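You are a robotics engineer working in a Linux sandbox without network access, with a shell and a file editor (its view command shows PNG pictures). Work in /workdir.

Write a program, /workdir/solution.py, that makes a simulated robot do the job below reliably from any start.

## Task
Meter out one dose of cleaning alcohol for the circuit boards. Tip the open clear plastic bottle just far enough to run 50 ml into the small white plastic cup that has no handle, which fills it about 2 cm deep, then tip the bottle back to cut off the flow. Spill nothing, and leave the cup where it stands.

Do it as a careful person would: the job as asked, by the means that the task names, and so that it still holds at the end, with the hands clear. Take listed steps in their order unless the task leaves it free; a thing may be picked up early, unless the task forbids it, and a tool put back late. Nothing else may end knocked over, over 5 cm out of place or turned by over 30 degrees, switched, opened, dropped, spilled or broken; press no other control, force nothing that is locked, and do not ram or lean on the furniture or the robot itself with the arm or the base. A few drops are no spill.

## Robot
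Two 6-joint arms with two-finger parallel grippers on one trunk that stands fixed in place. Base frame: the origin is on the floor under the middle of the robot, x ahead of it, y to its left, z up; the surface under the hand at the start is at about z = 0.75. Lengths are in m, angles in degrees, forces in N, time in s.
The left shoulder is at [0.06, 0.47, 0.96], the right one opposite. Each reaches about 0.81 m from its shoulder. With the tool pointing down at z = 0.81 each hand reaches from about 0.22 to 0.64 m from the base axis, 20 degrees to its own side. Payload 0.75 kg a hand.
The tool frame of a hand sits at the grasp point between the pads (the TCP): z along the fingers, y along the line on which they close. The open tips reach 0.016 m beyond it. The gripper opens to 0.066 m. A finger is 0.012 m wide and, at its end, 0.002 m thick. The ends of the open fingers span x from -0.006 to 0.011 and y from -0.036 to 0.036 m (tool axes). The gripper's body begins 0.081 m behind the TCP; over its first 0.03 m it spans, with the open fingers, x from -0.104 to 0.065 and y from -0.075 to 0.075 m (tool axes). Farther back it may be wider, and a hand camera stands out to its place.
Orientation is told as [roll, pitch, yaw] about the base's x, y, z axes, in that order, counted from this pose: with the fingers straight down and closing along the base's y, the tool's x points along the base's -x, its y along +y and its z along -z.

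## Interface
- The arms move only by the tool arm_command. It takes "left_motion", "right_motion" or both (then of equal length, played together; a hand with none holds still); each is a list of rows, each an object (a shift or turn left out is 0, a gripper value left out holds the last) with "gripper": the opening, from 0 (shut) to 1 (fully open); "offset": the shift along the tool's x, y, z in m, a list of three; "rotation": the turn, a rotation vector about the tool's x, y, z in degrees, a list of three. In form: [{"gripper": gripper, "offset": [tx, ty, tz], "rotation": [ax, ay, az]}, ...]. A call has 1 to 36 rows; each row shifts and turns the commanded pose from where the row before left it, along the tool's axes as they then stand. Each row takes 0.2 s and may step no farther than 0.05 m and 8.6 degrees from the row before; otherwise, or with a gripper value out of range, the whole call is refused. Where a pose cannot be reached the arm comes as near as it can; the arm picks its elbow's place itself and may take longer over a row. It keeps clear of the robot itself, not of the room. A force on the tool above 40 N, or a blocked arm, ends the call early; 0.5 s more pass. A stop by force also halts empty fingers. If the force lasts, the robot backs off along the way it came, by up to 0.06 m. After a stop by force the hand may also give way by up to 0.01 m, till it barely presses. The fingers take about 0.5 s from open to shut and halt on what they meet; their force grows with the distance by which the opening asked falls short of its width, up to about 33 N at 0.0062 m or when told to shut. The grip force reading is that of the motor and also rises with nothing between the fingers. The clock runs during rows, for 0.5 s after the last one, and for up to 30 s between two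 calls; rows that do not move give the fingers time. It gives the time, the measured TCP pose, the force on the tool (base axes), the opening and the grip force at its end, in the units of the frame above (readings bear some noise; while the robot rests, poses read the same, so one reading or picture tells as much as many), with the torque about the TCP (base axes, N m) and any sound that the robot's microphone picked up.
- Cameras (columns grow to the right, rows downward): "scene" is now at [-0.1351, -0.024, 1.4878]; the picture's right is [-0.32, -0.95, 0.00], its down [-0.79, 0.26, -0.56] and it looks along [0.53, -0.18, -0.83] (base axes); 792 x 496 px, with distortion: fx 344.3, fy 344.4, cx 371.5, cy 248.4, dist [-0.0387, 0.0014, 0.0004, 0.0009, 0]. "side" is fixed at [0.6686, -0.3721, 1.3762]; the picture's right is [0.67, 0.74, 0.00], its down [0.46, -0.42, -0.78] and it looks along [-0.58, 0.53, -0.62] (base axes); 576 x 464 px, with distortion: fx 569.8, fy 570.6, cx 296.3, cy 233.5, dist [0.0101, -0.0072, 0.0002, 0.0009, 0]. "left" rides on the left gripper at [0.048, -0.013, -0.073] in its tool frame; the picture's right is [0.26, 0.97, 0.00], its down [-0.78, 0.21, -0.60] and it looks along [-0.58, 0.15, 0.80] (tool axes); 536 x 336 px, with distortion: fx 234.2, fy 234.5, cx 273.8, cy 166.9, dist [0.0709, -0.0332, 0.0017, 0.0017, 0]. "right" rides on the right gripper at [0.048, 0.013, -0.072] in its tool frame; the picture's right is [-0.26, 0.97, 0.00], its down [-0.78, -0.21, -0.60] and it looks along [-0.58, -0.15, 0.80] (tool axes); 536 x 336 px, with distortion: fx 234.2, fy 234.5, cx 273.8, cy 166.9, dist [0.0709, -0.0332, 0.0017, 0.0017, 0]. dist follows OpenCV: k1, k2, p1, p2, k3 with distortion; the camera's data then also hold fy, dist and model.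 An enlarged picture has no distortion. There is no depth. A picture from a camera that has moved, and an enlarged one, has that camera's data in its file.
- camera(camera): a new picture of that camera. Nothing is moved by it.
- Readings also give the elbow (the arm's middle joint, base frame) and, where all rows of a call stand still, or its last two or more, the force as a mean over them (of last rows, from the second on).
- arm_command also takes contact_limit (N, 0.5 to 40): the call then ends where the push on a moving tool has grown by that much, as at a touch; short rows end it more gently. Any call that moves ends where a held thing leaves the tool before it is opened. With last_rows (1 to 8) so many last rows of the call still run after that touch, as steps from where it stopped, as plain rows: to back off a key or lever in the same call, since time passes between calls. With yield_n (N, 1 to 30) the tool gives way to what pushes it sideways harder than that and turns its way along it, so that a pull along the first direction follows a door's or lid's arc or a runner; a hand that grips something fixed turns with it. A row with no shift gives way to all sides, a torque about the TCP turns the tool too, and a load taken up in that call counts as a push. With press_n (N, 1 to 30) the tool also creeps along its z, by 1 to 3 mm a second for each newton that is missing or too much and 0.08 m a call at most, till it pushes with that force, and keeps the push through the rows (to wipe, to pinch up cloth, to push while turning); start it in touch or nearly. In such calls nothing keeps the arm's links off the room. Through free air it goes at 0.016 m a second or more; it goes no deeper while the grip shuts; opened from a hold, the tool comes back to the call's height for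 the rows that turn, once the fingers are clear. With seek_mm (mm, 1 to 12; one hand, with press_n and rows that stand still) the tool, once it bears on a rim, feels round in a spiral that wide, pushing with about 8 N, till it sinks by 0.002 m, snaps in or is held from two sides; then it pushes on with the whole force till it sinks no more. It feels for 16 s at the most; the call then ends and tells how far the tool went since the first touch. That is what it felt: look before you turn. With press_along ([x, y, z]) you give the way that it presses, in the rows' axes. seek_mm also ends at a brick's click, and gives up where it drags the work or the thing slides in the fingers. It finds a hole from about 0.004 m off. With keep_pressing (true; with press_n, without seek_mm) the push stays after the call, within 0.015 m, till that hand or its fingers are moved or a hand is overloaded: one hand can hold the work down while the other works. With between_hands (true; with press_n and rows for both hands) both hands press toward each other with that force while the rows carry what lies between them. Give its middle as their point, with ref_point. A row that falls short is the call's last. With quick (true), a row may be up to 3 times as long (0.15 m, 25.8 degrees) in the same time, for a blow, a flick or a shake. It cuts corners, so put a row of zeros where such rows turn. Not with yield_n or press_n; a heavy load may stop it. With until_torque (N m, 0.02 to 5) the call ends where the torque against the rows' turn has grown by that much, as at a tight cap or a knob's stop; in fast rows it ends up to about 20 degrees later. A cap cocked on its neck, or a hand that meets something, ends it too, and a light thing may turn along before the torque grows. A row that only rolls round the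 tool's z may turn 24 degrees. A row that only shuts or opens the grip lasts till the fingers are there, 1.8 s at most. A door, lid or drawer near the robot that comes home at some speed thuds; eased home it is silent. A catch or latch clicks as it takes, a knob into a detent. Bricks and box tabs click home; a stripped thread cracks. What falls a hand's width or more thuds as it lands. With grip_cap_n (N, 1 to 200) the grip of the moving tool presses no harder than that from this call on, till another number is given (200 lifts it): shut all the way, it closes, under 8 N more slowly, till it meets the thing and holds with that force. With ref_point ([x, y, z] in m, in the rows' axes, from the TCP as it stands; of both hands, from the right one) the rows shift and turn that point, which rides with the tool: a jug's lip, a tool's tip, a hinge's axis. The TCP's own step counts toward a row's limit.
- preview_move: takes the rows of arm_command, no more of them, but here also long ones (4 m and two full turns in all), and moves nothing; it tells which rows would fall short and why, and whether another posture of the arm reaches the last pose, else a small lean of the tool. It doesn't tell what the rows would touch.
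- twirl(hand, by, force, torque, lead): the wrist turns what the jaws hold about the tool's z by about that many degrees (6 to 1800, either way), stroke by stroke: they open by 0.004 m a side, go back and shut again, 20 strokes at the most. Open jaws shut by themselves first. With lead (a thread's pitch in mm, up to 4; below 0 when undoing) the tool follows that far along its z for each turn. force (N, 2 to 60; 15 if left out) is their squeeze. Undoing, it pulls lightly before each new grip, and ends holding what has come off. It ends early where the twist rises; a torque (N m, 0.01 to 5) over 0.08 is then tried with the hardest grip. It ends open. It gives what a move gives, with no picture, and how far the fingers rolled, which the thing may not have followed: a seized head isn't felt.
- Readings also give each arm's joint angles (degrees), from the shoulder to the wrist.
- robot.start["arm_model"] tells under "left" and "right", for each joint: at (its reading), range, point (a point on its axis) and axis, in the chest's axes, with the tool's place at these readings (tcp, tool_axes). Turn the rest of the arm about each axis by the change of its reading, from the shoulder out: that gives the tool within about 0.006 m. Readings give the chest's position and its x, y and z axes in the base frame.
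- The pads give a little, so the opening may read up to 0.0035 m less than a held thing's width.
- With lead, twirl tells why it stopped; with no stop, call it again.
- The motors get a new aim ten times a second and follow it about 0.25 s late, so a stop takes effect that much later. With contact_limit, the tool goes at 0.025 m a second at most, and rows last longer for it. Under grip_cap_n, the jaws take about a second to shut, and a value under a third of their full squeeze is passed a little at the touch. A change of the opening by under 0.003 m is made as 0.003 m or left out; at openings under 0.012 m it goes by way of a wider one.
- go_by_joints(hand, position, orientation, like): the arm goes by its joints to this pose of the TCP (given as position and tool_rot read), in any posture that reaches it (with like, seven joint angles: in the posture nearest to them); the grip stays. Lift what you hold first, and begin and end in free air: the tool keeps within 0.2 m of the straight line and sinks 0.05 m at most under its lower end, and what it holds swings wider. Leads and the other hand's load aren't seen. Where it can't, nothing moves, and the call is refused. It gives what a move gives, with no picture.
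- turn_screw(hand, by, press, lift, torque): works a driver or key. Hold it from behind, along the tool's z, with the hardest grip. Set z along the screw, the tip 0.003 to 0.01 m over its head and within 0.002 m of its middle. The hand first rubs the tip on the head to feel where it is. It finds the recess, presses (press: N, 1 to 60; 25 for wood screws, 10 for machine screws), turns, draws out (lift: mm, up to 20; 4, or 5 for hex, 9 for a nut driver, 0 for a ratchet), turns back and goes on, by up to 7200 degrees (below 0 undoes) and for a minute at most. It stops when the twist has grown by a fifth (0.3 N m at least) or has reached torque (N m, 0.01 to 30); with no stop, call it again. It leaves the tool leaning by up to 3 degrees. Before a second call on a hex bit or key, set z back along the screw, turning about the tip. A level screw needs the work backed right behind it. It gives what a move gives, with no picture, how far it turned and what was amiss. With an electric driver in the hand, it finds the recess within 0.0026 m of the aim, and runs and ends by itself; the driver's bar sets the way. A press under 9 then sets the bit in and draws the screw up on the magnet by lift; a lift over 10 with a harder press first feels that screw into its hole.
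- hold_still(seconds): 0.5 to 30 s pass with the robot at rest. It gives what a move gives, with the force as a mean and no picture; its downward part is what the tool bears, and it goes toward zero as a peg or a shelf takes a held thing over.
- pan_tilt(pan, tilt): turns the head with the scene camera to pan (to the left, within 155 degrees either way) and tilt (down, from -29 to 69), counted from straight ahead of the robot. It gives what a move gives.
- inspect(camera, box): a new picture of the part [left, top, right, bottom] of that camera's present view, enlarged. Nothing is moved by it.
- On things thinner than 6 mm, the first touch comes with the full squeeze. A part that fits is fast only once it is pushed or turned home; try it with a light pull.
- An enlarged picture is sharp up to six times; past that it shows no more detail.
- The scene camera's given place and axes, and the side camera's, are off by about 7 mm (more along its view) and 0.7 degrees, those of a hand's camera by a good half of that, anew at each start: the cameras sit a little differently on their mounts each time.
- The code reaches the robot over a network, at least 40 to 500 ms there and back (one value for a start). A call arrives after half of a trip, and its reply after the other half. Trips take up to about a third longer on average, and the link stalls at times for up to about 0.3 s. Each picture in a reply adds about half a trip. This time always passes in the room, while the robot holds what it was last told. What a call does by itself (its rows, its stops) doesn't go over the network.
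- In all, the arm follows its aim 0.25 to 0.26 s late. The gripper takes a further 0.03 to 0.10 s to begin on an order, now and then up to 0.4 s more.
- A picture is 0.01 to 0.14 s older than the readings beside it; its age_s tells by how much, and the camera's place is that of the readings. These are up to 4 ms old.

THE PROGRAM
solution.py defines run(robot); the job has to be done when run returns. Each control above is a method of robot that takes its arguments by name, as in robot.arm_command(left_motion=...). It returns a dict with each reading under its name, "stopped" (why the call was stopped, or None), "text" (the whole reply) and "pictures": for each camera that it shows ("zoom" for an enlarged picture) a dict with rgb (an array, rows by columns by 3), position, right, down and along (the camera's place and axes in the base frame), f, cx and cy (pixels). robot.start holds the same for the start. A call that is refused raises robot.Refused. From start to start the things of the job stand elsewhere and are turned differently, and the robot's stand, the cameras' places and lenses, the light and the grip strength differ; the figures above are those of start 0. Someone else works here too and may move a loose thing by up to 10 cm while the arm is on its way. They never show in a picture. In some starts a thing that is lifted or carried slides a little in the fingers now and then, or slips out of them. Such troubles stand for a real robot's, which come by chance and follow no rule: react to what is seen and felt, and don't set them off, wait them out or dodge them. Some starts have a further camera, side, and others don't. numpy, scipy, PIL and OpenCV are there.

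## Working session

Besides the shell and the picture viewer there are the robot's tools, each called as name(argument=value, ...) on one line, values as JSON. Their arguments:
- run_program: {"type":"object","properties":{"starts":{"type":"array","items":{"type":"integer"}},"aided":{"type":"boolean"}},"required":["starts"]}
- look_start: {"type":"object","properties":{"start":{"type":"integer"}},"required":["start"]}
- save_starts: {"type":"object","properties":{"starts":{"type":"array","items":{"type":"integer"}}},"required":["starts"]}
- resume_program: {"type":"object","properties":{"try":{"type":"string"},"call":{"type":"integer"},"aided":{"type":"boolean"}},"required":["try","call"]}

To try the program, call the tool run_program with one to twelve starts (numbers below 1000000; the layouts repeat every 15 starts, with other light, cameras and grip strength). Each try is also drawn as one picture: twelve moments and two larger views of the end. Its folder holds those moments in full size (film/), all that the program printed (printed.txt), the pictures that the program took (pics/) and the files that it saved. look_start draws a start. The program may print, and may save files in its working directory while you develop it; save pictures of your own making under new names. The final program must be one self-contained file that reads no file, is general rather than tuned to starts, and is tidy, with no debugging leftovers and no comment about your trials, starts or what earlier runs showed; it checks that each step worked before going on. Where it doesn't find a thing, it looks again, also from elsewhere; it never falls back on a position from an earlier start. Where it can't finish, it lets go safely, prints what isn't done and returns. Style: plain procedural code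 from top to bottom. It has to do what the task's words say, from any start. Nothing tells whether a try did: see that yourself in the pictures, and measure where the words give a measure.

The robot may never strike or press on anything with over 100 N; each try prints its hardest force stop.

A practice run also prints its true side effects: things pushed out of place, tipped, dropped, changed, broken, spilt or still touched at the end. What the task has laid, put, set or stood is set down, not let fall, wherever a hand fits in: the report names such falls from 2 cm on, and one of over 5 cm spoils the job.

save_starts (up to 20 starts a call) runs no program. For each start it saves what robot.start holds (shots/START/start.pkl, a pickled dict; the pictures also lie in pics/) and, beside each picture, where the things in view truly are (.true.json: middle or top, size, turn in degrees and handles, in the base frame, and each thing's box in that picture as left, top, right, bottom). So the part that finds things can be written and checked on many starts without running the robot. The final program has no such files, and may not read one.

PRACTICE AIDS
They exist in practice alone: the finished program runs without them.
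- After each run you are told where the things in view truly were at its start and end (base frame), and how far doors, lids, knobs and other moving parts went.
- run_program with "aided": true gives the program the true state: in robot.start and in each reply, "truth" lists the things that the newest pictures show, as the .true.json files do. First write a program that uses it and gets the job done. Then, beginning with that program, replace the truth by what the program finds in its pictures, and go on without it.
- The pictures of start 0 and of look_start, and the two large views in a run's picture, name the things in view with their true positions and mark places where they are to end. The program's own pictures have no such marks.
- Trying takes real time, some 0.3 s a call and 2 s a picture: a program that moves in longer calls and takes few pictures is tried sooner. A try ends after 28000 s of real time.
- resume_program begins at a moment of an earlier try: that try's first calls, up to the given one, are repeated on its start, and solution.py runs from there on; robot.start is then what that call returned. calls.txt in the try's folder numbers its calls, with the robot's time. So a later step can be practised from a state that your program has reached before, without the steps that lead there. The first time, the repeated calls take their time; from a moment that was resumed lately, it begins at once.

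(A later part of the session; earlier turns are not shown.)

```bash
cd /workdir/src; cat a_head.py b_vis.py
```

```text
"""Meter one dose of alcohol from the open bottle into the white cup.

One hand grips the bottle and tips it about its lip. The camera of the other
hand watches where the lip is and how high the liquid stands in the cup.
Lengths are in m, angles in degrees, volumes in ml.
"""
import cv2
import numpy as np
from scipy.ndimage import gaussian_filter, gaussian_filter1d, map_coordinates, maximum_filter1d
from scipy.optimize import least_squares
from scipy.signal import find_peaks
from scipy.spatial.transform import Rotation

DOSE, DOSE_SLACK = 50.0, 4.0
TABLE = 0.75
UP = np.array([0.0, 0.0, 1.0])
OTHER = {"left": "right", "right": "left"}
SIDE = {"left": 1, "right": -1}

# The cup: a cone. Radii and heights over its foot.
CUP_FOOT_R, CUP_RIM_R, CUP_H = 0.0302, 0.040, 0.0548
CUP_FLOOR_R, CUP_FLOOR_Z, CUP_MOUTH_R = 0.0272, 0.0028, 0.0367

# The bottle: a label with a blue stripe at its top, and a blue ring on the neck.
BOTTLE_R, BOTTLE_H, MOUTH_R = 0.0283, 0.138, 0.012
LABEL_Z, STRIPE_Z = 0.0278, (0.0759, 0.0831)
RING_R, RING_Z, RING_TUBE = 0.0132, 0.1207, 0.0014

# The grip: its height on the bottle, the hand's pitch, where the bottle's axis
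# crosses the pads (tool frame), and the squeeze in N.
GRIP_Z, GRIP_PITCH, GRIP_POINT, GRIP_FORCE = 0.053, 25.0, np.array([0.004, 0.0, 0.004]), 30.0
# How far back the hand begins its approach, and how high it carries the bottle:
# so high that the fingers can't snag the neck of a bottle that has slipped to the table.
STANDOFF, CARRY = 0.09, 0.125
# The share of a thing's edges that a picture must bear out.
SURE = 0.45


class Trouble(Exception):
    """A step did not work."""


class Awkward(Trouble):
    """A step did not work, and may with more of the arm's reach to spare."""


# ---------------------------------------------------------------- geometry

def unit(v):
    return v / np.linalg.norm(v, axis=-1, keepdims=True)


def rx(angle):
    c, s = np.cos(np.radians(angle)), np.sin(np.radians(angle))
    return np.array([[1, 0, 0], [0, c, -s], [0, s, c]])


def ry(angle):
    c, s = np.cos(np.radians(angle)), np.sin(np.radians(angle))
    return np.array([[c, 0, s], [0, 1, 0], [-s, 0, c]])


def rz(angle):
    c, s = np.cos(np.radians(angle)), np.sin(np.radians(angle))
    return np.array([[c, -s, 0], [s, c, 0], [0, 0, 1]])


def turn_by(vector):
    return Rotation.from_rotvec(vector, degrees=True).as_matrix()


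def turn_of(matrix):
    return Rotation.from_matrix(matrix).as_rotvec(degrees=True)


def angle_between(a, b):
    return np.degrees(np.arccos(np.clip(a @ b, -1, 1)))


def turn_onto(a, b):
    """The least rotation that takes the direction a to b."""
    normal = np.cross(a, b)
    return turn_by(normal / (np.linalg.norm(normal) + 1e-12) * angle_between(a, b))


def aim(azimuth, pitch):
    """Tool axes with the fingers along that azimuth, pitched down, closing level."""
    return rz(azimuth) @ ry(pitch + 90)


def line(start, end, step, turn):
    """Poses (position, axes) in even steps from after start up to end."""
    shift, spin = end[0] - start[0], turn_of(start[1].T @ end[1])
    count = int(max(np.linalg.norm(shift) / step, np.linalg.norm(spin) / turn)) + 1
    return [(start[0] + shift * k / count, start[1] @ turn_by(spin * k / count))
            for k in range(1, count + 1)]


# ---------------------------------------------------------------- the arms

def arm_sizes(start, hand):
    model = start["arm_model"][hand]
    points = np.array(model["point"])
    upper = points[3] - points[1]
    return {"shoulder": points[1] + start["chest position"],
            "upper": np.linalg.norm(upper),
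            "fore": np.linalg.norm(points[5] - points[3]),
            "hand": np.linalg.norm(model["tcp"] - points[5]),
            "raise": model["at"][1] + np.degrees(np.arcsin(unit(upper)[2])),
            "most lift": model["range"][1][1]}


def links(arm, joints):
    """The elbow, the wrist and the tool's pose at these six joint angles."""
    swing, lift, bend, roll, flex, spin = joints
    elbow = arm["shoulder"] + (rz(swing) @ ry(lift - arm["raise"]))[:, 0] * arm["upper"]
    fore = rz(swing) @ ry(lift + bend - 90)
    wrist = elbow + fore[:, 0] * arm["fore"]
    axes = fore @ rx(roll) @ ry(flex) @ rx(spin) @ ry(90)
    return elbow, wrist, (wrist + axes[:, 2] * arm["hand"], axes)


def joints_for(arm, pose):
    """Joint angles for a tool pose (elbow up, wrist flexed forward), and the reach to spare."""
    a, b = arm["upper"], arm["fore"]
    reach = pose[0] - pose[1][:, 2] * arm["hand"] - arm["shoulder"]
    length = np.linalg.norm(reach)
    swing = np.degrees(np.arctan2(reach[1], reach[0]))
    rise = np.degrees(np.arcsin(reach[2] / length))
    at_shoulder, at_wrist = np.degrees(np.arccos(np.clip(
        [(a * a + length ** 2 - b * b) / (2 * a * length),
         (b * b + length ** 2 - a * a) / (2 * b * length)], -1, 1)))
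    lift, slope = arm["raise"] - rise - at_shoulder, at_wrist - rise
    m = (rz(swing) @ ry(slope)).T @ pose[1] @ ry(-90)
    roll, flex, spin = np.degrees([np.arctan2(m[1, 0], -m[2, 0]), np.arccos(np.clip(m[0, 0], -1, 1)),
                                   np.arctan2(m[0, 1], m[0, 2])])
    # The upper arm can be lowered only so far, which shortens the reach to low places.
    kink = np.radians(max(arm["raise"] - arm["most lift"] - rise, 0))
    spare = b - np.hypot(length - a * np.cos(kink), a * np.sin(kink))
    return np.array([swing, lift, slope + 90 - lift, roll, flex, spin]), spare


def sweep(arm, start, end, step):
    """Poses after start up to end, with each joint turning evenly, by step at most."""
    first, last = joints_for(arm, start)[0], joints_for(arm, end)[0]
    count = int(np.max(np.abs(last - first) / [0.5, 0.5, 0.5, 1, 1, 1]) / step) + 1
    return [links(arm, first + (last - first) * k / count)[2] for k in range(1, count + 1)]


def park_pose(hand):
    """High and to the side, out of the scene camera's way."""
    return np.array([0.30, 0.36 * SIDE[hand], TABLE + 0.31]), aim(-25 * SIDE[hand], 90)


def pose_of(reply, hand):
    axes = Rotation.from_euler("xyz", reply[hand + "_tool_rot"], degrees=True).as_matrix()
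    return np.array(reply[hand + "_position"]), axes @ ry(180)


def play(bot, hand, poses, gripper=None, **options):
    """Command these poses, one a row unless that is too long a step. bot["goal"] follows the commands."""
    way = [bot["goal"][hand]]
    for pose in poses:
        way += line(way[-1], pose, 0.04, 8.0)
    rows = [{"offset": ((after[0] - position) @ axes).tolist(), "rotation": turn_of(axes.T @ after[1]).tolist()}
            for (position, axes), after in zip(way, way[1:])]
    if gripper is not None:
        rows[0]["gripper"] = gripper
    for first in range(0, len(rows), 36):
        reply = bot["robot"].arm_command(**{hand + "_motion": rows[first:first + 36]}, **options)
        bot["read"] = {each: pose_of(reply, each) for each in OTHER}
        bot["gap"][hand] = reply[hand + "_finger_gap"]
        if reply["stopped"]:
            bot["goal"] = dict(bot["read"])
            raise Trouble(f"the {hand} arm was stopped ({reply['stopped']})")
        bot["goal"][hand] = way[min(first + 36, len(rows))]


def move(bot, hand, pose, step=0.02, turn=5.0):
    play(bot, hand, line(bot["goal"][hand], pose, step, turn))


def swing_to(bot, hand, pose):
    """Take an empty hand a long way through free air, and check that it got there."""
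    play(bot, hand, sweep(bot["arm"][hand], bot["goal"][hand], pose, 5.0))
    if np.linalg.norm(bot["read"][hand][0] - pose[0]) > 0.05:
        raise Awkward(f"the {hand} hand did not get where it was sent")


def steer(bot, hand, pose, step=0.01, turn=2.0):
    """Move by the difference between the pose that is read and this one, which makes up for sag."""
    now, goal = bot["read"][hand], bot["goal"][hand]
    move(bot, hand, (goal[0] + pose[0] - now[0], pose[1] @ now[1].T @ goal[1]), step, turn)


# ---------------------------------------------------------------- pictures

# What is expected across an edge: the inner side is bluer, lighter, darker, or just different.
BLUER, LIGHTER, DARKER, DIFFERENT = range(4)


def project(picture, points):
    d = points - picture["position"]
    depth = np.maximum(d @ picture["along"], 1e-3)
    x, y = d @ picture["right"] / depth, d @ picture["down"] / depth
    if "dist" in picture:
        k1, k2, p1, p2, k3 = picture["dist"]
        r2 = np.minimum(x * x + y * y, 2.2)
        k = 1 + r2 * (k1 + r2 * (k2 + r2 * k3))
        x, y = (x * k + 2 * p1 * x * y + p2 * (r2 + 2 * x * x),
                y * k + p1 * (r2 + 2 * y * y) + 2 * p2 * x * y)
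    return np.stack([picture["cx"] + picture["f"] * x,
                     picture["cy"] + picture.get("fy", picture["f"]) * y], -1)


def scale_at(picture, point):
    """Pixels per metre at that point."""
    return picture["f"] / max((point - picture["position"]) @ picture["along"], 0.03)


def take(bot, camera):
    return bot["robot"].camera(camera=camera)["pictures"][camera]


def enlarge(bot, camera, whole, centre, radius):
    """A new, enlarged picture of what lies within radius of centre in the view `whole`."""
    height, width = whole["rgb"].shape[:2]
    half = min(radius * scale_at(whole, centre), height / 2 - 1)
    u, v = np.clip(project(whole, centre), half, [width - 1 - half, height - 1 - half])
    box = [int(u - half), int(v - half), int(u + half), int(v + half)]
    return bot["robot"].inspect(camera=camera, box=box)["pictures"]["zoom"]


def camera_axes(picture):
    return np.column_stack([picture["right"], picture["down"], picture["along"]])


def channels(picture, blur):
    """Lightness and blueness, both logarithmic so that exposure and colour cast drop out."""
    rgb = cv2.GaussianBlur(picture["rgb"].astype(np.float32), (0, 0), blur) + 6
    return np.log(rgb.mean(2)), np.log(rgb[..., 2] / rgb[..., 0])


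def sample(image, pixels):
    return map_coordinates(image, [pixels[..., 1], pixels[..., 0]], order=1, cval=np.nan)


def contrast(images, pixels, normals, kinds, gap):
    """How well each of these places shows an edge of its kind."""
    light, blue = (sample(im, pixels - gap * normals) - sample(im, pixels + gap * normals)
                   for im in images)
    both = np.hypot(light, blue)
    return np.nan_to_num(np.select([kinds == BLUER, kinds == LIGHTER, kinds == DARKER],
                                   [np.minimum(both, 2 * blue), light, -light], both))


def edge_points(points, tangents, outward, kind):
    """Rows of ten numbers: a point on an edge, the edge's direction, the way out, its kind."""
    parts = [np.broadcast_to(part, points.shape) for part in (points, tangents, outward)]
    return np.column_stack(parts + [np.full(len(points), kind)])


def around(first, last, count):
    """Radial and tangential directions at even angles about the z axis."""
    a = np.radians(np.linspace(first, last, count))
    return np.c_[np.cos(a), np.sin(a), 0 * a], np.c_[-np.sin(a), np.cos(a), 0 * a]


def arc(radius, z, first, last, count, out, kind):
    radial, tangent = around(first, last, count)
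    return edge_points(radius * radial + z * UP, tangent, out[0] * radial + out[1] * UP, kind)


def flanks(low, high, angle, count, kind):
    """Both outlines of a cone between two (radius, height) pairs."""
    sides = []
    for radial in around(-angle, angle, 2)[0]:
        a, b = (r * radial + z * UP for r, z in (low, high))
        sides.append(edge_points(np.linspace(a, b, count), b - a, radial, kind))
    return np.vstack(sides)


def cup_edges(eye):
    """The cup's edges as seen from eye, which lies in the x-z plane of the cup's own frame."""
    slope = (CUP_RIM_R - CUP_FOOT_R) / CUP_H
    side = np.degrees(np.arccos(np.clip((CUP_FOOT_R + slope * eye[2]) / eye[0], -0.95, 0.95)))
    low, high = ((CUP_FOOT_R + slope * z, z) for z in (0.005, 0.046))
    return np.vstack([arc(CUP_RIM_R, CUP_H, side + 5, 355 - side, 60, (1, 0), BLUER),
                      arc(CUP_FOOT_R, 0, 8 - side, side - 8, 22, (1, 0), BLUER),
                      flanks(low, high, side, 10, BLUER),
                      arc(CUP_MOUTH_R, CUP_H, -45, 45, 22, (-1, 0), LIGHTER)])


def bottle_edges(eye):
    """The same for the bottle: stripe, label, mouth and neck ring."""
    side = np.degrees(np.arccos(min(BOTTLE_R / eye[0], 0.95)))
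    low, high = STRIPE_Z
    radial, tangent = around(-105, 105, 22)
    ring = RING_R * radial + RING_Z * UP
    across = unit(np.cross(tangent, eye - ring))
    return np.vstack([arc(BOTTLE_R, low, 8 - side, side - 8, 28, (0, -1), BLUER),
                      arc(BOTTLE_R, high, 8 - side, side - 8, 28, (0, 1), BLUER),
                      arc(BOTTLE_R, LABEL_Z, 10 - side, side - 10, 12, (0, -1), DIFFERENT),
                      flanks((BOTTLE_R, LABEL_Z + 0.003), (BOTTLE_R, low - 0.002), side, 12, DIFFERENT),
                      flanks((BOTTLE_R, low + 0.001), (BOTTLE_R, high - 0.001), side, 4, BLUER),
                      arc(MOUTH_R, BOTTLE_H, -150, 150, 14, (1, 1), DIFFERENT),
                      edge_points(ring + RING_TUBE * across, tangent, across, BLUER),
                      edge_points(ring - RING_TUBE * across, tangent, -across, BLUER)])


def finger_edges():
    """The outline of both open fingertips in the tool frame."""
    corners = np.array([[0.0106, 0.0314, 0.0124], [0.0001, 0.0320, 0.0137],
                        [-0.0094, 0.0339, -0.020], [0.0152, 0.0462, -0.015]])
    edges = []
    for mirror in ([1, 1, 1], [1, -1, 1]):
        for a, b, count, out in ((0, 1, 6, [0, -0.5, 1]), (1, 2, 12, [-1, 0, 0]), (0, 3, 12, [1, 0.5, 0])):
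            first, last = corners[a] * mirror, corners[b] * mirror
            points = np.linspace(first, last, count + 2)[1:-1]
            edges.append(edge_points(points, last - first, np.multiply(out, mirror), DARKER))
    return np.vstack(edges)


def lay(picture, edges, origin, axes):
    """Put edges into a picture: their points, pixels, outward normals and kinds."""
    points = origin + edges[:, :3] @ axes.T
    pixels = project(picture, points)
    along, out = (project(picture, points + 1e-4 * edges[:, k:k + 3] @ axes.T) - pixels for k in (3, 6))
    normals = unit(along[:, ::-1] * [1, -1] + 1e-12)
    normals *= np.sign((out * normals).sum(1, keepdims=True))
    return points, pixels, normals, edges[:, 9]


def facing(picture, foot, axis):
    """A frame on a round thing: z along its axis, x toward the camera."""
    to_eye = picture["position"] - foot
    x = unit(to_eye - axis * (to_eye @ axis))
    return np.column_stack([x, np.cross(axis, x), axis])


def lay_round(picture, model, foot, axis):
    axes = facing(picture, foot, axis)
    return lay(picture, model((picture["position"] - foot) @ axes), foot, axes)


def grid(*spans):
    """All points of a grid; each span is (half width, step)."""
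    ticks = [np.arange(-round(half / step), round(half / step) + 1) * step for half, step in spans]
    return np.stack(np.meshgrid(*ticks, indexing="ij"), -1).reshape(-1, len(spans))


def shift_scores(picture, images, laid, shifts, gap, most=0.25):
    """How well laid edges match the picture when moved by each of these shifts."""
    points, _, normals, kinds = laid
    pixels = project(picture, points + shifts[:, None])
    return np.clip(contrast(images, pixels, normals, kinds, gap), -0.8 * most, most).mean(1)


def snap(images, pixels, normals, kinds, reach):
    """The distance along each normal to the best edge within reach, and whether there is one."""
    steps = np.arange(-reach, reach + 0.01, 0.5)
    score = contrast(images, pixels[:, None] + steps[:, None] * normals[:, None],
                     normals[:, None], kinds[:, None], 1.0)
    best = np.argmax((score * (1 - 0.4 * (steps / reach) ** 2))[:, 1:-1], 1) + 1
    a, b, c = (score[np.arange(len(best)), best + k] for k in (-1, 0, 1))
    fine = np.clip(0.5 * (a - c) / np.minimum(a - 2 * b + c, -1e-6), -1, 1)
    return steps[best] + 0.5 * fine, (b > 0.05) & (b >= a) & (b >= c)


def fit(picture, model, foot, axis, reaches, depth_sd, tilt_sd):
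    """Refine the foot and the axis of a round thing, seeking its edges within each reach in turn.

    Also returns the share of the edges in view that the picture bears out.
    """
    images, first_foot, first_axis = channels(picture, 1.0), foot, axis
    sight = unit(foot - picture["position"])
    for reach in reaches:
        reach = max(2.5, reach * scale_at(picture, foot))
        points, pixels, normals, kinds = lay_round(picture, model, foot, axis)
        offsets, found = snap(images, pixels, normals, kinds, reach)
        across, middle = facing(picture, foot, axis)[:, :2], points.mean(0)

        def moved(x, things):
            return (things - middle) @ turn_by(across @ x[3:]).T + middle + x[:3] / 1000

        def misfit(x):
            miss = ((project(picture, moved(x, points)) - pixels) * normals).sum(1) - offsets
            miss = miss[found] / max(0.7, reach / 5)
            shift = moved(x, foot) - first_foot
            return np.r_[np.sign(miss) * np.sqrt(np.log1p(miss ** 2)), shift / 0.03, shift @ sight / depth_sd,
                         (turn_by(across @ x[3:]) @ axis - first_axis) / np.radians(tilt_sd)]

        x = least_squares(misfit, np.zeros(5), max_nfev=15).x
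        foot, axis = moved(x, foot), turn_by(across @ x[3:]) @ axis
    _, pixels, normals, kinds = lay_round(picture, model, foot, axis)
    offsets, found = snap(images, pixels, normals, kinds, 4.0)
    in_view = np.isfinite(sample(images[0], pixels)).sum()
    return foot, axis, (found & (np.abs(offsets) < 1.6)).sum() / max(in_view, len(pixels) / 2)


def locate(picture, model, foot, axis, span, depth, tilt_sd):
    """Seek a round thing up to span across the view and depth along it from where it is expected."""
    scale = scale_at(picture, foot + 0.05 * axis)
    sight = unit(foot + 0.05 * axis - picture["position"])
    across = unit(np.cross(picture["down"], sight))
    steps = grid((span, 0.003), (span, 0.003), (depth, 0.05 * picture["f"] / scale))
    shifts = steps @ [across, np.cross(sight, across), sight]
    scores = shift_scores(picture, channels(picture, max(1.0, 0.001 * scale)),
                          lay_round(picture, model, foot, axis), shifts, max(1.5, 0.0018 * scale))
    return fit(picture, model, foot + shifts[np.argmax(scores)], axis,
               (0.005, 0.003, 0.002, 0.001), max(depth, 0.002), tilt_sd)


def table_candidates(picture, model, count):
    """The places on the table where the picture looks most like the thing, best first."""
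    images, shifts = channels(picture, 0.9), grid((0.048, 0.004), (0.048, 0.004), (0, 1))
    feet, scores = [], []
    for tile in grid((0.2, 0.1), (0.4, 0.1), (0, 1)) + [0.4, 0, TABLE]:
        feet.append(tile + shifts)
        scores.append(shift_scores(picture, images, lay_round(picture, model, tile, UP), shifts, 1.2))
    feet, scores, best = np.vstack(feet), np.concatenate(scores), []
    for _ in range(count):
        best.append(feet[np.argmax(scores)])
        scores[np.linalg.norm(feet - best[-1], axis=1) < 0.04] = -1
    return best


def camera_mount(start, hand, second):
    """A hand camera's stated and true place and its axes in the tool frame.

    The true place follows from where the open fingers show in two pictures.
    """
    first, (position, axes) = start["pictures"][hand], pose_of(start, hand)
    stated, turn = (first["position"] - position) @ axes, axes.T @ camera_axes(first)
    in_tool = dict(zip(("right", "down", "along"), turn.T), position=stated)

    def best(shifts, blur, gap):
        total = 0
        for picture in (dict(first, **in_tool), dict(second, **in_tool)):
            laid = lay(picture, finger_edges(), np.zeros(3), np.eye(3))
            total += shift_scores(picture, channels(picture, blur), laid, shifts, gap, 0.7)
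        return shifts[np.argmax(total)]

    rough = best(grid(*[(0.011, 0.001)] * 3), 1.0, 2.0)
    return {"stated": stated, "true": stated - best(rough + grid(*[(0.002, 0.0004)] * 3), 0.8, 1.2), "axes": turn}


def take_by_hand(bot, hand):
    """A hand camera's picture, given its true place; it also brings the hand's reading up to date."""
    picture, mount = take(bot, hand), bot["mount"][hand]
    axes = turn_by(turn_of(camera_axes(picture) @ mount["axes"].T))
    position = picture["position"] - axes @ mount["stated"]
    bot["read"][hand] = (position, axes)
    return dict(picture, position=position + axes @ mount["true"])
```

```bash
cd /workdir/src; cat c_plan.py d_steps.py
```

```text
# ---------------------------------------------------------------- planning

# Balls (x, y, z, radius in the tool frame) that cover a hand with its fingers and camera.
HAND_BALLS = np.array([[0, 0.036, 0, 0.016], [0, -0.036, 0, 0.016],
                       [0.003, 0.046, -0.045, 0.024], [0.003, -0.046, -0.045, 0.024],
                       [0, 0.045, -0.097, 0.033], [0, -0.045, -0.097, 0.033],
                       [-0.076, 0, -0.098, 0.035], [0.042, 0, -0.092, 0.025],
                       [0, 0, -0.145, 0.04], [0, 0, -0.2, 0.045]])
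# Balls (height, radius) along the bottle, and the front edge and top of the robot's own deck.
BOTTLE_BALLS = np.array([[0.018, 0.031], [0.05, 0.03], [0.08, 0.03], [0.112, 0.017], [0.13, 0.014]])
DECK_X, DECK_Z = 0.18, 0.82
# A hand's camera in the tool frame (its y goes with the hand's side).
CAMERA_AT = np.array([0.048, -0.013, -0.072])
# A plan with this much room everywhere is as good as any; with less than the least it is not used.
AMPLE_ROOM, LEAST_ROOM = 0.03, 0.002
# The middle of the strip of table in which the arms work best.
WORK_X = 0.36
# The arms keep this much farther from each other.
ARM_GAP = 0.03


def level_grip():
    """The bottle's foot and axis in the tool frame when it is gripped as intended."""
    axis = aim(0, GRIP_PITCH)[2]
    return GRIP_POINT - GRIP_Z * axis, axis


def hold_pose(held, foot, axes):
    """The tool pose that gives a bottle, which sits in the hand as `held`, this foot and these axes."""
    tool = axes @ aim(0, GRIP_PITCH) @ turn_onto(held[1], level_grip()[1])
    return foot - tool @ held[0], tool


def backed_off(pose, distance, rise=0.0):
    return pose[0] - distance * pose[1][:, 2] + rise * UP, pose[1]


def hover_pose(bottle, azimuth):
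    """Above and behind the bottle, with the bottle in the hand camera's view."""
    return bottle + rz(azimuth) @ [-0.12, 0, 0.2], aim(azimuth, 60)


def lip_place(plan, tilt):
    """Where the lip belongs at that tilt: high enough for the foot, and short of the cup's middle."""
    foot_room = np.interp(tilt, [0, 45, 70], [CARRY, 0.05, 0.03])
    height = foot_room + BOTTLE_H * np.cos(np.radians(tilt)) + (BOTTLE_R - MOUTH_R) * np.sin(np.radians(tilt))
    short = np.interp(tilt, [0, 45, 60], [0.085, 0.03, 0.012])
    return plan["cup"] + max(height, CUP_H + 0.024) * UP - short * rz(plan["toward"])[:, 0]


def tipped(plan, tilt):
    """The foot and the axes of the bottle when it is tipped that far toward the cup."""
    axes = rz(plan["toward"]) @ ry(tilt)
    return lip_place(plan, tilt) - axes @ [MOUTH_R, 0, BOTTLE_H], axes @ rz(-plan["twist"])


def bottle_balls(foot, axis):
    return np.c_[foot + BOTTLE_BALLS[:, :1] * axis, BOTTLE_BALLS[:, 1]]


def arm_room(arm, pose, plan):
    """Balls that cover the arm in this pose, and the room it has in its joints and to what is around."""
    joints, spare = joints_for(arm, pose)
    roll, flex, spin = joints[3:]
    elbow, wrist, _ = links(arm, joints)
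    centres = np.vstack([pose[0] + HAND_BALLS[:, :3] @ pose[1].T, np.linspace(wrist, elbow, 7)[1:],
                         np.linspace(elbow, arm["shoulder"], 6)[1:3]])
    radii = np.r_[HAND_BALLS[:, 3], [0.042] * 8]
    x, y, z = centres.T
    # Small things may lie beyond the bottle and the cup, and tall ones well away from them.
    far, left, _ = np.maximum(plan["bottle"], plan["cup"])
    right = min(plan["bottle"][1], plan["cup"][1])
    ground = TABLE + np.maximum.reduce([np.interp(x - far, [0.02, 0.05, 0.13, 0.2], [0.008, 0.03, 0.04, 0.11]),
                                        np.interp(np.maximum(y - left, right - y), [0.2, 0.28], [0, 0.17])])
    deck = np.hypot(np.maximum(x - DECK_X, 0), np.maximum(z - DECK_Z, 0))
    cup = np.hypot(np.maximum(np.hypot(x - plan["cup"][0], y - plan["cup"][1]) - CUP_RIM_R, 0),
                   np.maximum(z - TABLE - CUP_H, 0))
    post = np.hypot(*(centres - arm["shoulder"])[:, :2].T)[:len(HAND_BALLS)].min() - 0.15
    degrees = min(172 - abs(roll), flex - 8, 124 - flex, 172 - abs(spin))
    room = min(spare - plan["spare"], degrees / 400, post, (np.minimum.reduce([z - ground, deck, cup]) - radii).min())
    return np.c_[centres, radii], room


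def ball_gap(some, others):
    distances = np.linalg.norm(some[:, None, :3] - others[None, :, :3], axis=2)
    return (distances - some[:, None, 3] - others[None, :, 3]).min()


def sight_gap(eye, targets, balls):
    """How far the lines from the eye to the targets pass clear of the balls."""
    rays = targets - eye
    share = np.clip((balls[:, :3] - eye) @ rays.T / (rays ** 2).sum(1), 0, 1)
    nearest = eye + share[..., None] * rays
    return (np.linalg.norm(nearest - balls[:, None, :3], axis=2) - balls[:, None, 3]).min()


def path_room(arm, poses, plan, other=None):
    """The least room along poses, also to the balls of the other arm; none if the wrist would flip over."""
    joints = np.array([joints_for(arm, pose)[0] for pose in poses])
    if np.abs(np.diff(joints, axis=0)).max(initial=0) > 70:
        return -1.0
    rooms = [arm_room(arm, pose, plan) for pose in poses]
    return min(room if other is None else min(room, ball_gap(balls, other) - ARM_GAP) for balls, room in rooms)


def tipping_room(arm, plan, held, tilts=range(0, 101, 10)):
    return path_room(arm, [hold_pose(held, *tipped(plan, tilt)) for tilt in tilts], plan)


def round_cup(cup, start, end, step, turn):
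    """Poses from after start up to end that take the bottle round the cup rather than over it."""
    position, axes = min(line(start, end, 0.01, 90), key=lambda pose: np.linalg.norm((pose[0] - cup)[:2]))
    if np.linalg.norm((position - cup)[:2]) > CUP_RIM_R + BOTTLE_R:
        return line(start, end, step, turn)
    across = 0.1 * unit(np.cross(end[0] - start[0], UP))
    x, y, _ = min(cup + across, cup - across, key=lambda spot: abs(spot[0] - WORK_X))
    via = (np.array([x, y, position[2]]), axes)
    return line(start, via, step, turn) + line(via, end, step, turn)


def carry_room(arm, places, azimuth, end, other):
    lifted = hold_pose(level_grip(), places["bottle"] + CARRY * UP, rz(azimuth))
    return path_room(arm, [lifted] + round_cup(places["cup"], lifted, end, 0.04, 10), places, other)


def pour_merit(room, plan):
    """Room is good; a long carry is bad, and so is a bottle held toward the table's edge or over what lies beyond."""
    near, far = sorted([plan["bottle"][0], plan["cup"][0]])
    foot = tipped(plan, 0)[0]
    astray = max(near - 0.03 - foot[0], tipped(plan, 75)[0][0] - far, 0)
    return 1.5 * min(room, AMPLE_ROOM) - 0.08 * np.linalg.norm((foot - plan["bottle"])[:2]) - 0.3 * astray


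def parked_balls(arms, hand, places):
    return arm_room(arms[hand], park_pose(hand), places)[0]


def grasp_options(arms, hand, places):
    """(room, azimuth) of the sides from which this hand can take the bottle, best first."""
    options, parked = [], parked_balls(arms, OTHER[hand], places)
    for azimuth in range(-170, 180, 10):
        hover = hover_pose(places["bottle"], azimuth)
        grip = hold_pose(level_grip(), places["bottle"], rz(azimuth))
        way = [hover] + line(hover, backed_off(grip, STANDOFF), 0.04, 10) + [grip, backed_off(grip, 0, CARRY)]
        options.append((path_room(arms[hand], way, places, parked), azimuth))
    return sorted((option for option in options if option[0] > LEAST_ROOM), reverse=True)


def pour_options(arm, places):
    """(merit, plan) of the ways in which this arm can tip the bottle over the cup, best first."""
    options = []
    for toward in range(-180, 180, 15):
        for twist in range(-60, 61, 15):
            plan = dict(places, toward=toward, twist=twist, spare=2 * places["spare"])
            foot = tipped(plan, 75)[0]
            room = min(foot[0] - BOTTLE_R - DECK_X, max(places["bottle"][0], places["cup"][0]) + 0.08 - foot[0])
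            if room > LEAST_ROOM and tipping_room(arm, plan, level_grip(), [100]) > LEAST_ROOM:
                options.append((min(room, tipping_room(arm, plan, level_grip())), plan))
    return sorted(((pour_merit(room, plan), plan) for room, plan in options if room > LEAST_ROOM),
                  key=lambda option: -option[0])


def watch_centre(plan):
    return plan["cup"] + (CUP_H + 0.008) * UP - 0.022 * rz(plan["toward"])[:, 0]


def best_watch(arms, hand, plan):
    """(merit, pose) of the best place for the other hand's camera to see the lip and the cup's inner wall."""
    watcher, bodies, plan = OTHER[hand], {}, dict(plan, spare=0.0)
    for tilt in (0, 30, 60, 80, 98):
        foot, axes = tipped(plan, tilt)
        bodies[tilt] = (arm_room(arms[hand], hold_pose(level_grip(), foot, axes), plan)[0],
                        bottle_balls(foot, axes[:, 2]))
    everything = np.vstack([balls for pair in bodies.values() for balls in pair])
    lens, options = CAMERA_AT * [1, SIDE[watcher], 1], []
    for azimuth in range(-180, 180, 15):
        wall = plan["cup"] + 0.03 * around(azimuth - 35, azimuth + 35, 3)[0] + 0.02 * UP
        for slope, distance, lean in ((50, 0.27, 20), (50, 0.27, 38), (47, 0.33, 16), (43, 0.39, 14)):
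            axes = aim(azimuth, slope + lean)
            eye = watch_centre(plan) - distance * axes @ unit(ry(-lean)[:, 2] - [0, lens[1] / 0.096, 0])
            pose = (eye - axes @ lens, axes)
            if joints_for(arms[watcher], pose)[1] < LEAST_ROOM:
                continue
            room = path_room(arms[watcher], [pose], plan, everything)
            sight = min([sight_gap(eye, wall, np.vstack(bodies[tilt])) for tilt in (80, 98)]
                        + [sight_gap(eye, bodies[tilt][1][3:, :3], bodies[tilt][0]) - 0.02 for tilt in (60, 80, 98)])
            if room > LEAST_ROOM and sight > -0.01:
                options.append((min(room, AMPLE_ROOM) + min(sight, 0.012) - 0.05 * distance, pose))
    for merit, pose in sorted(options, key=lambda option: -option[0])[:4]:
        way = sweep(arms[watcher], park_pose(watcher), pose, 10.0)
        if path_room(arms[watcher], way, plan, np.vstack(bodies[0])) > LEAST_ROOM:
            return merit, pose
    return -np.inf, None


def plan_pour(arms, places):
    """Choose the hand, the side it grips from, the way it pours, and where the other hand watches from."""
    best, best_merit = None, -np.inf
    for hand in ("right", "left"):
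        grasps, parked = grasp_options(arms, hand, places)[:6], parked_balls(arms, OTHER[hand], places)
        for tip_merit, plan in pour_options(arms[hand], places)[:30] if grasps else []:
            watch_merit, watch = best_watch(arms, hand, plan)
            ready = hold_pose(level_grip(), *tipped(plan, 0))
            for grasp_room, azimuth in grasps:
                merit = watch_merit + tip_merit + min(grasp_room, AMPLE_ROOM)
                if merit <= best_merit:
                    break
                if carry_room(arms[hand], places, azimuth, ready, parked) > LEAST_ROOM:
                    best, best_merit = dict(plan, hand=hand, azimuth=azimuth, watch=watch), merit
    return best


def plan_carry(arms, places, target):
    """Choose the hand and the side from which it can take the bottle and stand it at target."""
    if np.linalg.norm(target - places["cup"]) < CUP_RIM_R + BOTTLE_R + 0.02:
        return None
    best, best_room = None, LEAST_ROOM
    for hand in OTHER:
        there = {azimuth: room for room, azimuth in grasp_options(arms, hand, dict(places, bottle=target))}
        for room, azimuth in grasp_options(arms, hand, places):
            end = hold_pose(level_grip(), target + CARRY * UP, rz(azimuth))
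            room = min(room, there.get(azimuth, 0.0),
                       carry_room(arms[hand], places, azimuth, end, parked_balls(arms, OTHER[hand], places)))
            if room > best_room:
                best, best_room = dict(places, hand=hand, azimuth=azimuth, target=target), room
    return best


def plan_relay(arms, places, picture):
    """Plan to stand the bottle on a bare spot, near where it is, from which it can be poured."""
    images, options = channels(picture, 1.0), []
    for spot in grid((0.06, 0.03), (0.18, 0.03), (0, 1)) + [WORK_X, 0, TABLE]:
        patch = project(picture, spot + grid((0.045, 0.005), (0.045, 0.005), (0, 1)))
        clutter = sum(np.ptp(sample(image, patch)) for image in images)
        if np.linalg.norm(spot - places["cup"]) > 0.16 and np.linalg.norm(spot - places["bottle"]) > 0.08:
            options.append((np.linalg.norm(spot - places["bottle"]) + 0.2 * clutter, spot))
    for _, spot in sorted(options, key=lambda option: option[0])[:12]:
        plan = plan_carry(arms, places, spot)
        if plan and plan_pour(arms, dict(places, bottle=spot, spare=1.3 * places["spare"])):
            return plan
    return None

# ---------------------------------------------------------------- finding

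def on_table(bot, camera, whole, model, guess, span):
    """The foot of the thing if an enlarged picture shows it standing near guess, else None."""
    picture = enlarge(bot, camera, whole, guess + 0.05 * UP, 0.085 + span)
    foot, _, share = locate(picture, model, guess, UP, span, 0.0 if camera == "scene" else 0.024, 3.0)
    if share < SURE:
        return None
    sight = foot - picture["position"]
    return foot + sight * (TABLE - foot[2]) / sight[2]


def search(bot, camera, whole, model, tries):
    for guess in table_candidates(whole, model, tries):
        foot = on_table(bot, camera, whole, model, guess, 0.012)
        if foot is not None:
            return foot
    return None


def find_things(bot):
    """The feet of the bottle and the cup: by the head's camera, failing that by the hands'."""
    models, found = {"bottle": bottle_edges, "cup": cup_edges}, {"bottle": None, "cup": None}
    for camera, pan in (("scene", 0), ("scene", -20), ("right", 0), ("left", 0), ("scene", 20)):
        if camera == "scene":
            bot["robot"].pan_tilt(pan=pan, tilt=56)
        else:
            swing_to(bot, camera, (np.array([0.28, 0.12 * SIDE[camera], TABLE + 0.3]), aim(0, 100)))
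        whole = take(bot, camera)
        for name, model in models.items():
            if found[name] is None:
                found[name] = search(bot, camera, whole, model, 4)
        if camera != "scene":
            swing_to(bot, camera, park_pose(camera))
        missing = [name for name, foot in found.items() if foot is None]
        if not missing:
            return found["bottle"], found["cup"]
    raise Trouble("no standing " + " and no ".join(missing) + " can be seen")


def check_places(bot, plan):
    """Raise if the head's camera sees the cup or the bottle elsewhere than the plan has them."""
    whole = take(bot, "scene")
    for name, model in (("cup", cup_edges), ("bottle", bottle_edges)):
        foot = on_table(bot, "scene", whole, model, plan[name], 0.012)
        if foot is None:
            foot = search(bot, "scene", whole, model, 2)
        if foot is not None and np.linalg.norm(foot - plan[name]) > 0.02:
            raise Trouble(f"the {name} has been moved")


def see_bottle(bot, hand, foot, axis, span, tilt_sd):
    """The bottle's foot and axis by a hand's own camera, in the frame of that hand's readings."""
    for more in (0.0, 0.015):
        picture = take_by_hand(bot, hand)
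        seen_foot, seen_axis, share = locate(picture, bottle_edges, foot, axis, span + more, span + more, tilt_sd)
        if share > SURE:
            return seen_foot, seen_axis
    raise Trouble("the bottle is not where it was")


def holds_bottle(bot, hand):
    """Whether the fingers are as far apart as the bottle's body is wide."""
    return 0.048 < bot["gap"][hand] < 0.061


def see_grip(bot, hand, held):
    """How the bottle sits in the hand now: its foot and axis in the tool frame.

    Between the pads it can slide along its axis and pivot about the line on which they close.
    """
    if not holds_bottle(bot, hand):
        raise Trouble("the bottle is not in the hand")
    for _ in range(2):
        picture, (position, axes) = take_by_hand(bot, hand), bot["read"][hand]
        reaches = (0.003, 0.002, 0.001)
        fits = [fit(picture, bottle_edges, position + axes @ held[0], axes @ held[1], reaches, 0.01, 5.0)]
        if fits[0][2] < SURE + 0.2:
            images, guesses = channels(picture, 2.0), []
            for pivot in range(-24, 25, 4):
                foot, axis = (axes @ ry(pivot) @ part for part in level_grip())
                shifts = grid((0.044, 0.002), (0.012, 0.003)) @ [axis, np.cross(axis, axes[:, 1])]
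                laid = lay_round(picture, bottle_edges, position + foot, axis)
                scores = shift_scores(picture, images, laid, shifts, 3.5)
                guesses.append((scores.max(), position + foot + shifts[np.argmax(scores)], axis))
            for _, foot, axis in sorted(guesses, key=lambda guess: -guess[0])[:7]:
                fits.append(fit(picture, bottle_edges, foot, axis, reaches, 0.01, 5.0))
        foot, axis, share = max(fits, key=lambda found: found[2])
        if share > SURE:
            return (foot - position) @ axes, axis @ axes
    raise Trouble("the bottle can't be made out in the hand")


def check_seat(bot, plan):
    """Note how the bottle sits in the hand now, and tell how far its mouth has shifted there since the last look."""
    (old_foot, old_axis), (foot, axis) = plan["held"], see_grip(bot, plan["hand"], plan["held"])
    plan["held"] = (foot, axis)
    if np.linalg.norm(foot + GRIP_Z * axis - GRIP_POINT) > 0.018 or angle_between(axis, level_grip()[1]) > 20:
        raise Trouble("the bottle has slid in the fingers")
    return np.linalg.norm(foot - old_foot + BOTTLE_H * (axis - old_axis))


# ---------------------------------------------------------------- handling the bottle

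def grip_for(plan, held, foot, axis):
    return hold_pose(held, foot, turn_onto(UP, axis) @ rz(plan["azimuth"]))


def close_in(bot, plan):
    """Bring the open fingers round the bottle in steps, looking after each."""
    hand = plan["hand"]
    swing_to(bot, hand, hover_pose(plan["bottle"], plan["azimuth"]))
    check_places(bot, plan)
    foot, axis = see_bottle(bot, hand, plan["bottle"], UP, 0.036, 3.0)
    if np.linalg.norm(foot - plan["bottle"]) > 0.05:
        raise Trouble("the bottle has been moved")
    plan["stage"] = "near"
    for standoff, slack, span in ((STANDOFF, 0.008, 0.03), (0.06, 0.005, 0.012), (0.035, 0.0025, 0.009),
                                  (0.015, 0.0025, 0.006), (0.0, 0.0035, 0.006)):
        for _ in range(5):
            steer(bot, hand, backed_off(grip_for(plan, level_grip(), foot, axis), standoff),
                  *((0.02, 4.0) if standoff == STANDOFF else (0.007, 1.5)))
            foot, axis = see_bottle(bot, hand, foot, axis, span, 3.0)
            position, axes = bot["read"][hand]
            miss = (backed_off(grip_for(plan, level_grip(), foot, axis), standoff)[0] - position) @ axes
            if abs(miss[1]) < slack and np.linalg.norm(miss) < slack + 0.004:
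                break
        else:
            raise Awkward("the fingers could not be lined up with the bottle")
    plan["home"] = (foot, axis)
    bot.setdefault("origin", plan["bottle"])


def pick_up(bot, plan):
    hand = plan["hand"]
    plan["stage"], plan["held"] = "holding", level_grip()
    play(bot, hand, [bot["goal"][hand]] * 2, gripper=0.0, grip_cap_n=GRIP_FORCE)
    check_seat(bot, plan)
    position, axes = bot["read"][hand]
    plan["home"] = (position + axes @ plan["held"][0], axes @ plan["held"][1])
    move(bot, hand, backed_off(bot["goal"][hand], 0, CARRY + 0.01), 0.012)
    check_seat(bot, plan)
    if bot["read"][hand][0][2] < position[2] + CARRY - 0.035:
        raise Awkward("the hand did not come up")


def carry(bot, plan, pose):
    play(bot, plan["hand"], round_cup(plan["cup"], bot["goal"][plan["hand"]], pose, 0.015, 4.0))


def put_back(bot, plan):
    """Carry the upright bottle back, lower it till the table bears it, and let go."""
    hand, (foot, axis) = plan["hand"], plan["home"]
    above = grip_for(plan, plan["held"], foot + CARRY * UP, axis)
    if np.linalg.norm((above[0] - bot["read"][hand][0])[:2]) > 0.03:
        carry(bot, plan, above)
    for height, step in ((0.065, 0.012), (0.025, 0.008), (0.008, 0.005)):
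        steer(bot, hand, grip_for(plan, plan["held"], foot + height * UP, axis), step)
        try:
            plan["held"] = see_grip(bot, hand, plan["held"])
        except Trouble as trouble:
            print(f"Setting the bottle down by feel: {trouble}.")
            break
    down = grip_for(plan, plan["held"], foot, axis)[0][2]
    for _ in range(12):
        if not holds_bottle(bot, hand):
            raise Trouble("the bottle is not in the hand")
        height = bot["read"][hand][0][2]
        move(bot, hand, backed_off(bot["goal"][hand], 0, -np.clip(height - down + 0.003, 0.003, 0.012)), 0.003)
        if bot["read"][hand][0][2] < down + 0.001 or height - bot["read"][hand][0][2] < 0.001:
            break
    play(bot, hand, [bot["goal"][hand]] * 2, gripper=1.0)
    plan["stage"] = "near"


def let_go(bot, plan):
    """Open a hand that has no hold on the bottle's body. A bottle that hangs by its neck is lowered first."""
    hand = plan["hand"]
    height = bot["read"][hand][0][2] - plan["home"][0][2]
    if bot["gap"][hand] > 0.015 and height > BOTTLE_H:
        move(bot, hand, backed_off(bot["goal"][hand], 0, BOTTLE_H - height), 0.006)
    play(bot, hand, [bot["goal"][hand]] * 2, gripper=1.0)
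    plan["stage"] = "near"
    if height > RING_Z:
        move(bot, hand, backed_off(bot["goal"][hand], 0, 0.08))
        plan["stage"] = "clear"


def withdraw(bot, plan):
    """Draw the open hand straight back from the bottle, then up."""
    hand = plan["hand"]
    position, axes = bot["goal"][hand]
    away = np.clip(STANDOFF - (plan["bottle"] - position)[:2] @ unit(axes[:2, 2]), 0.0, STANDOFF)
    poses = line((position, axes), backed_off((position, axes), away), 0.012, 2.0)
    play(bot, hand, poses + line(poses[-1], hover_pose(plan["bottle"], plan["azimuth"]), 0.025, 5.0))
    plan["stage"] = "clear"
```

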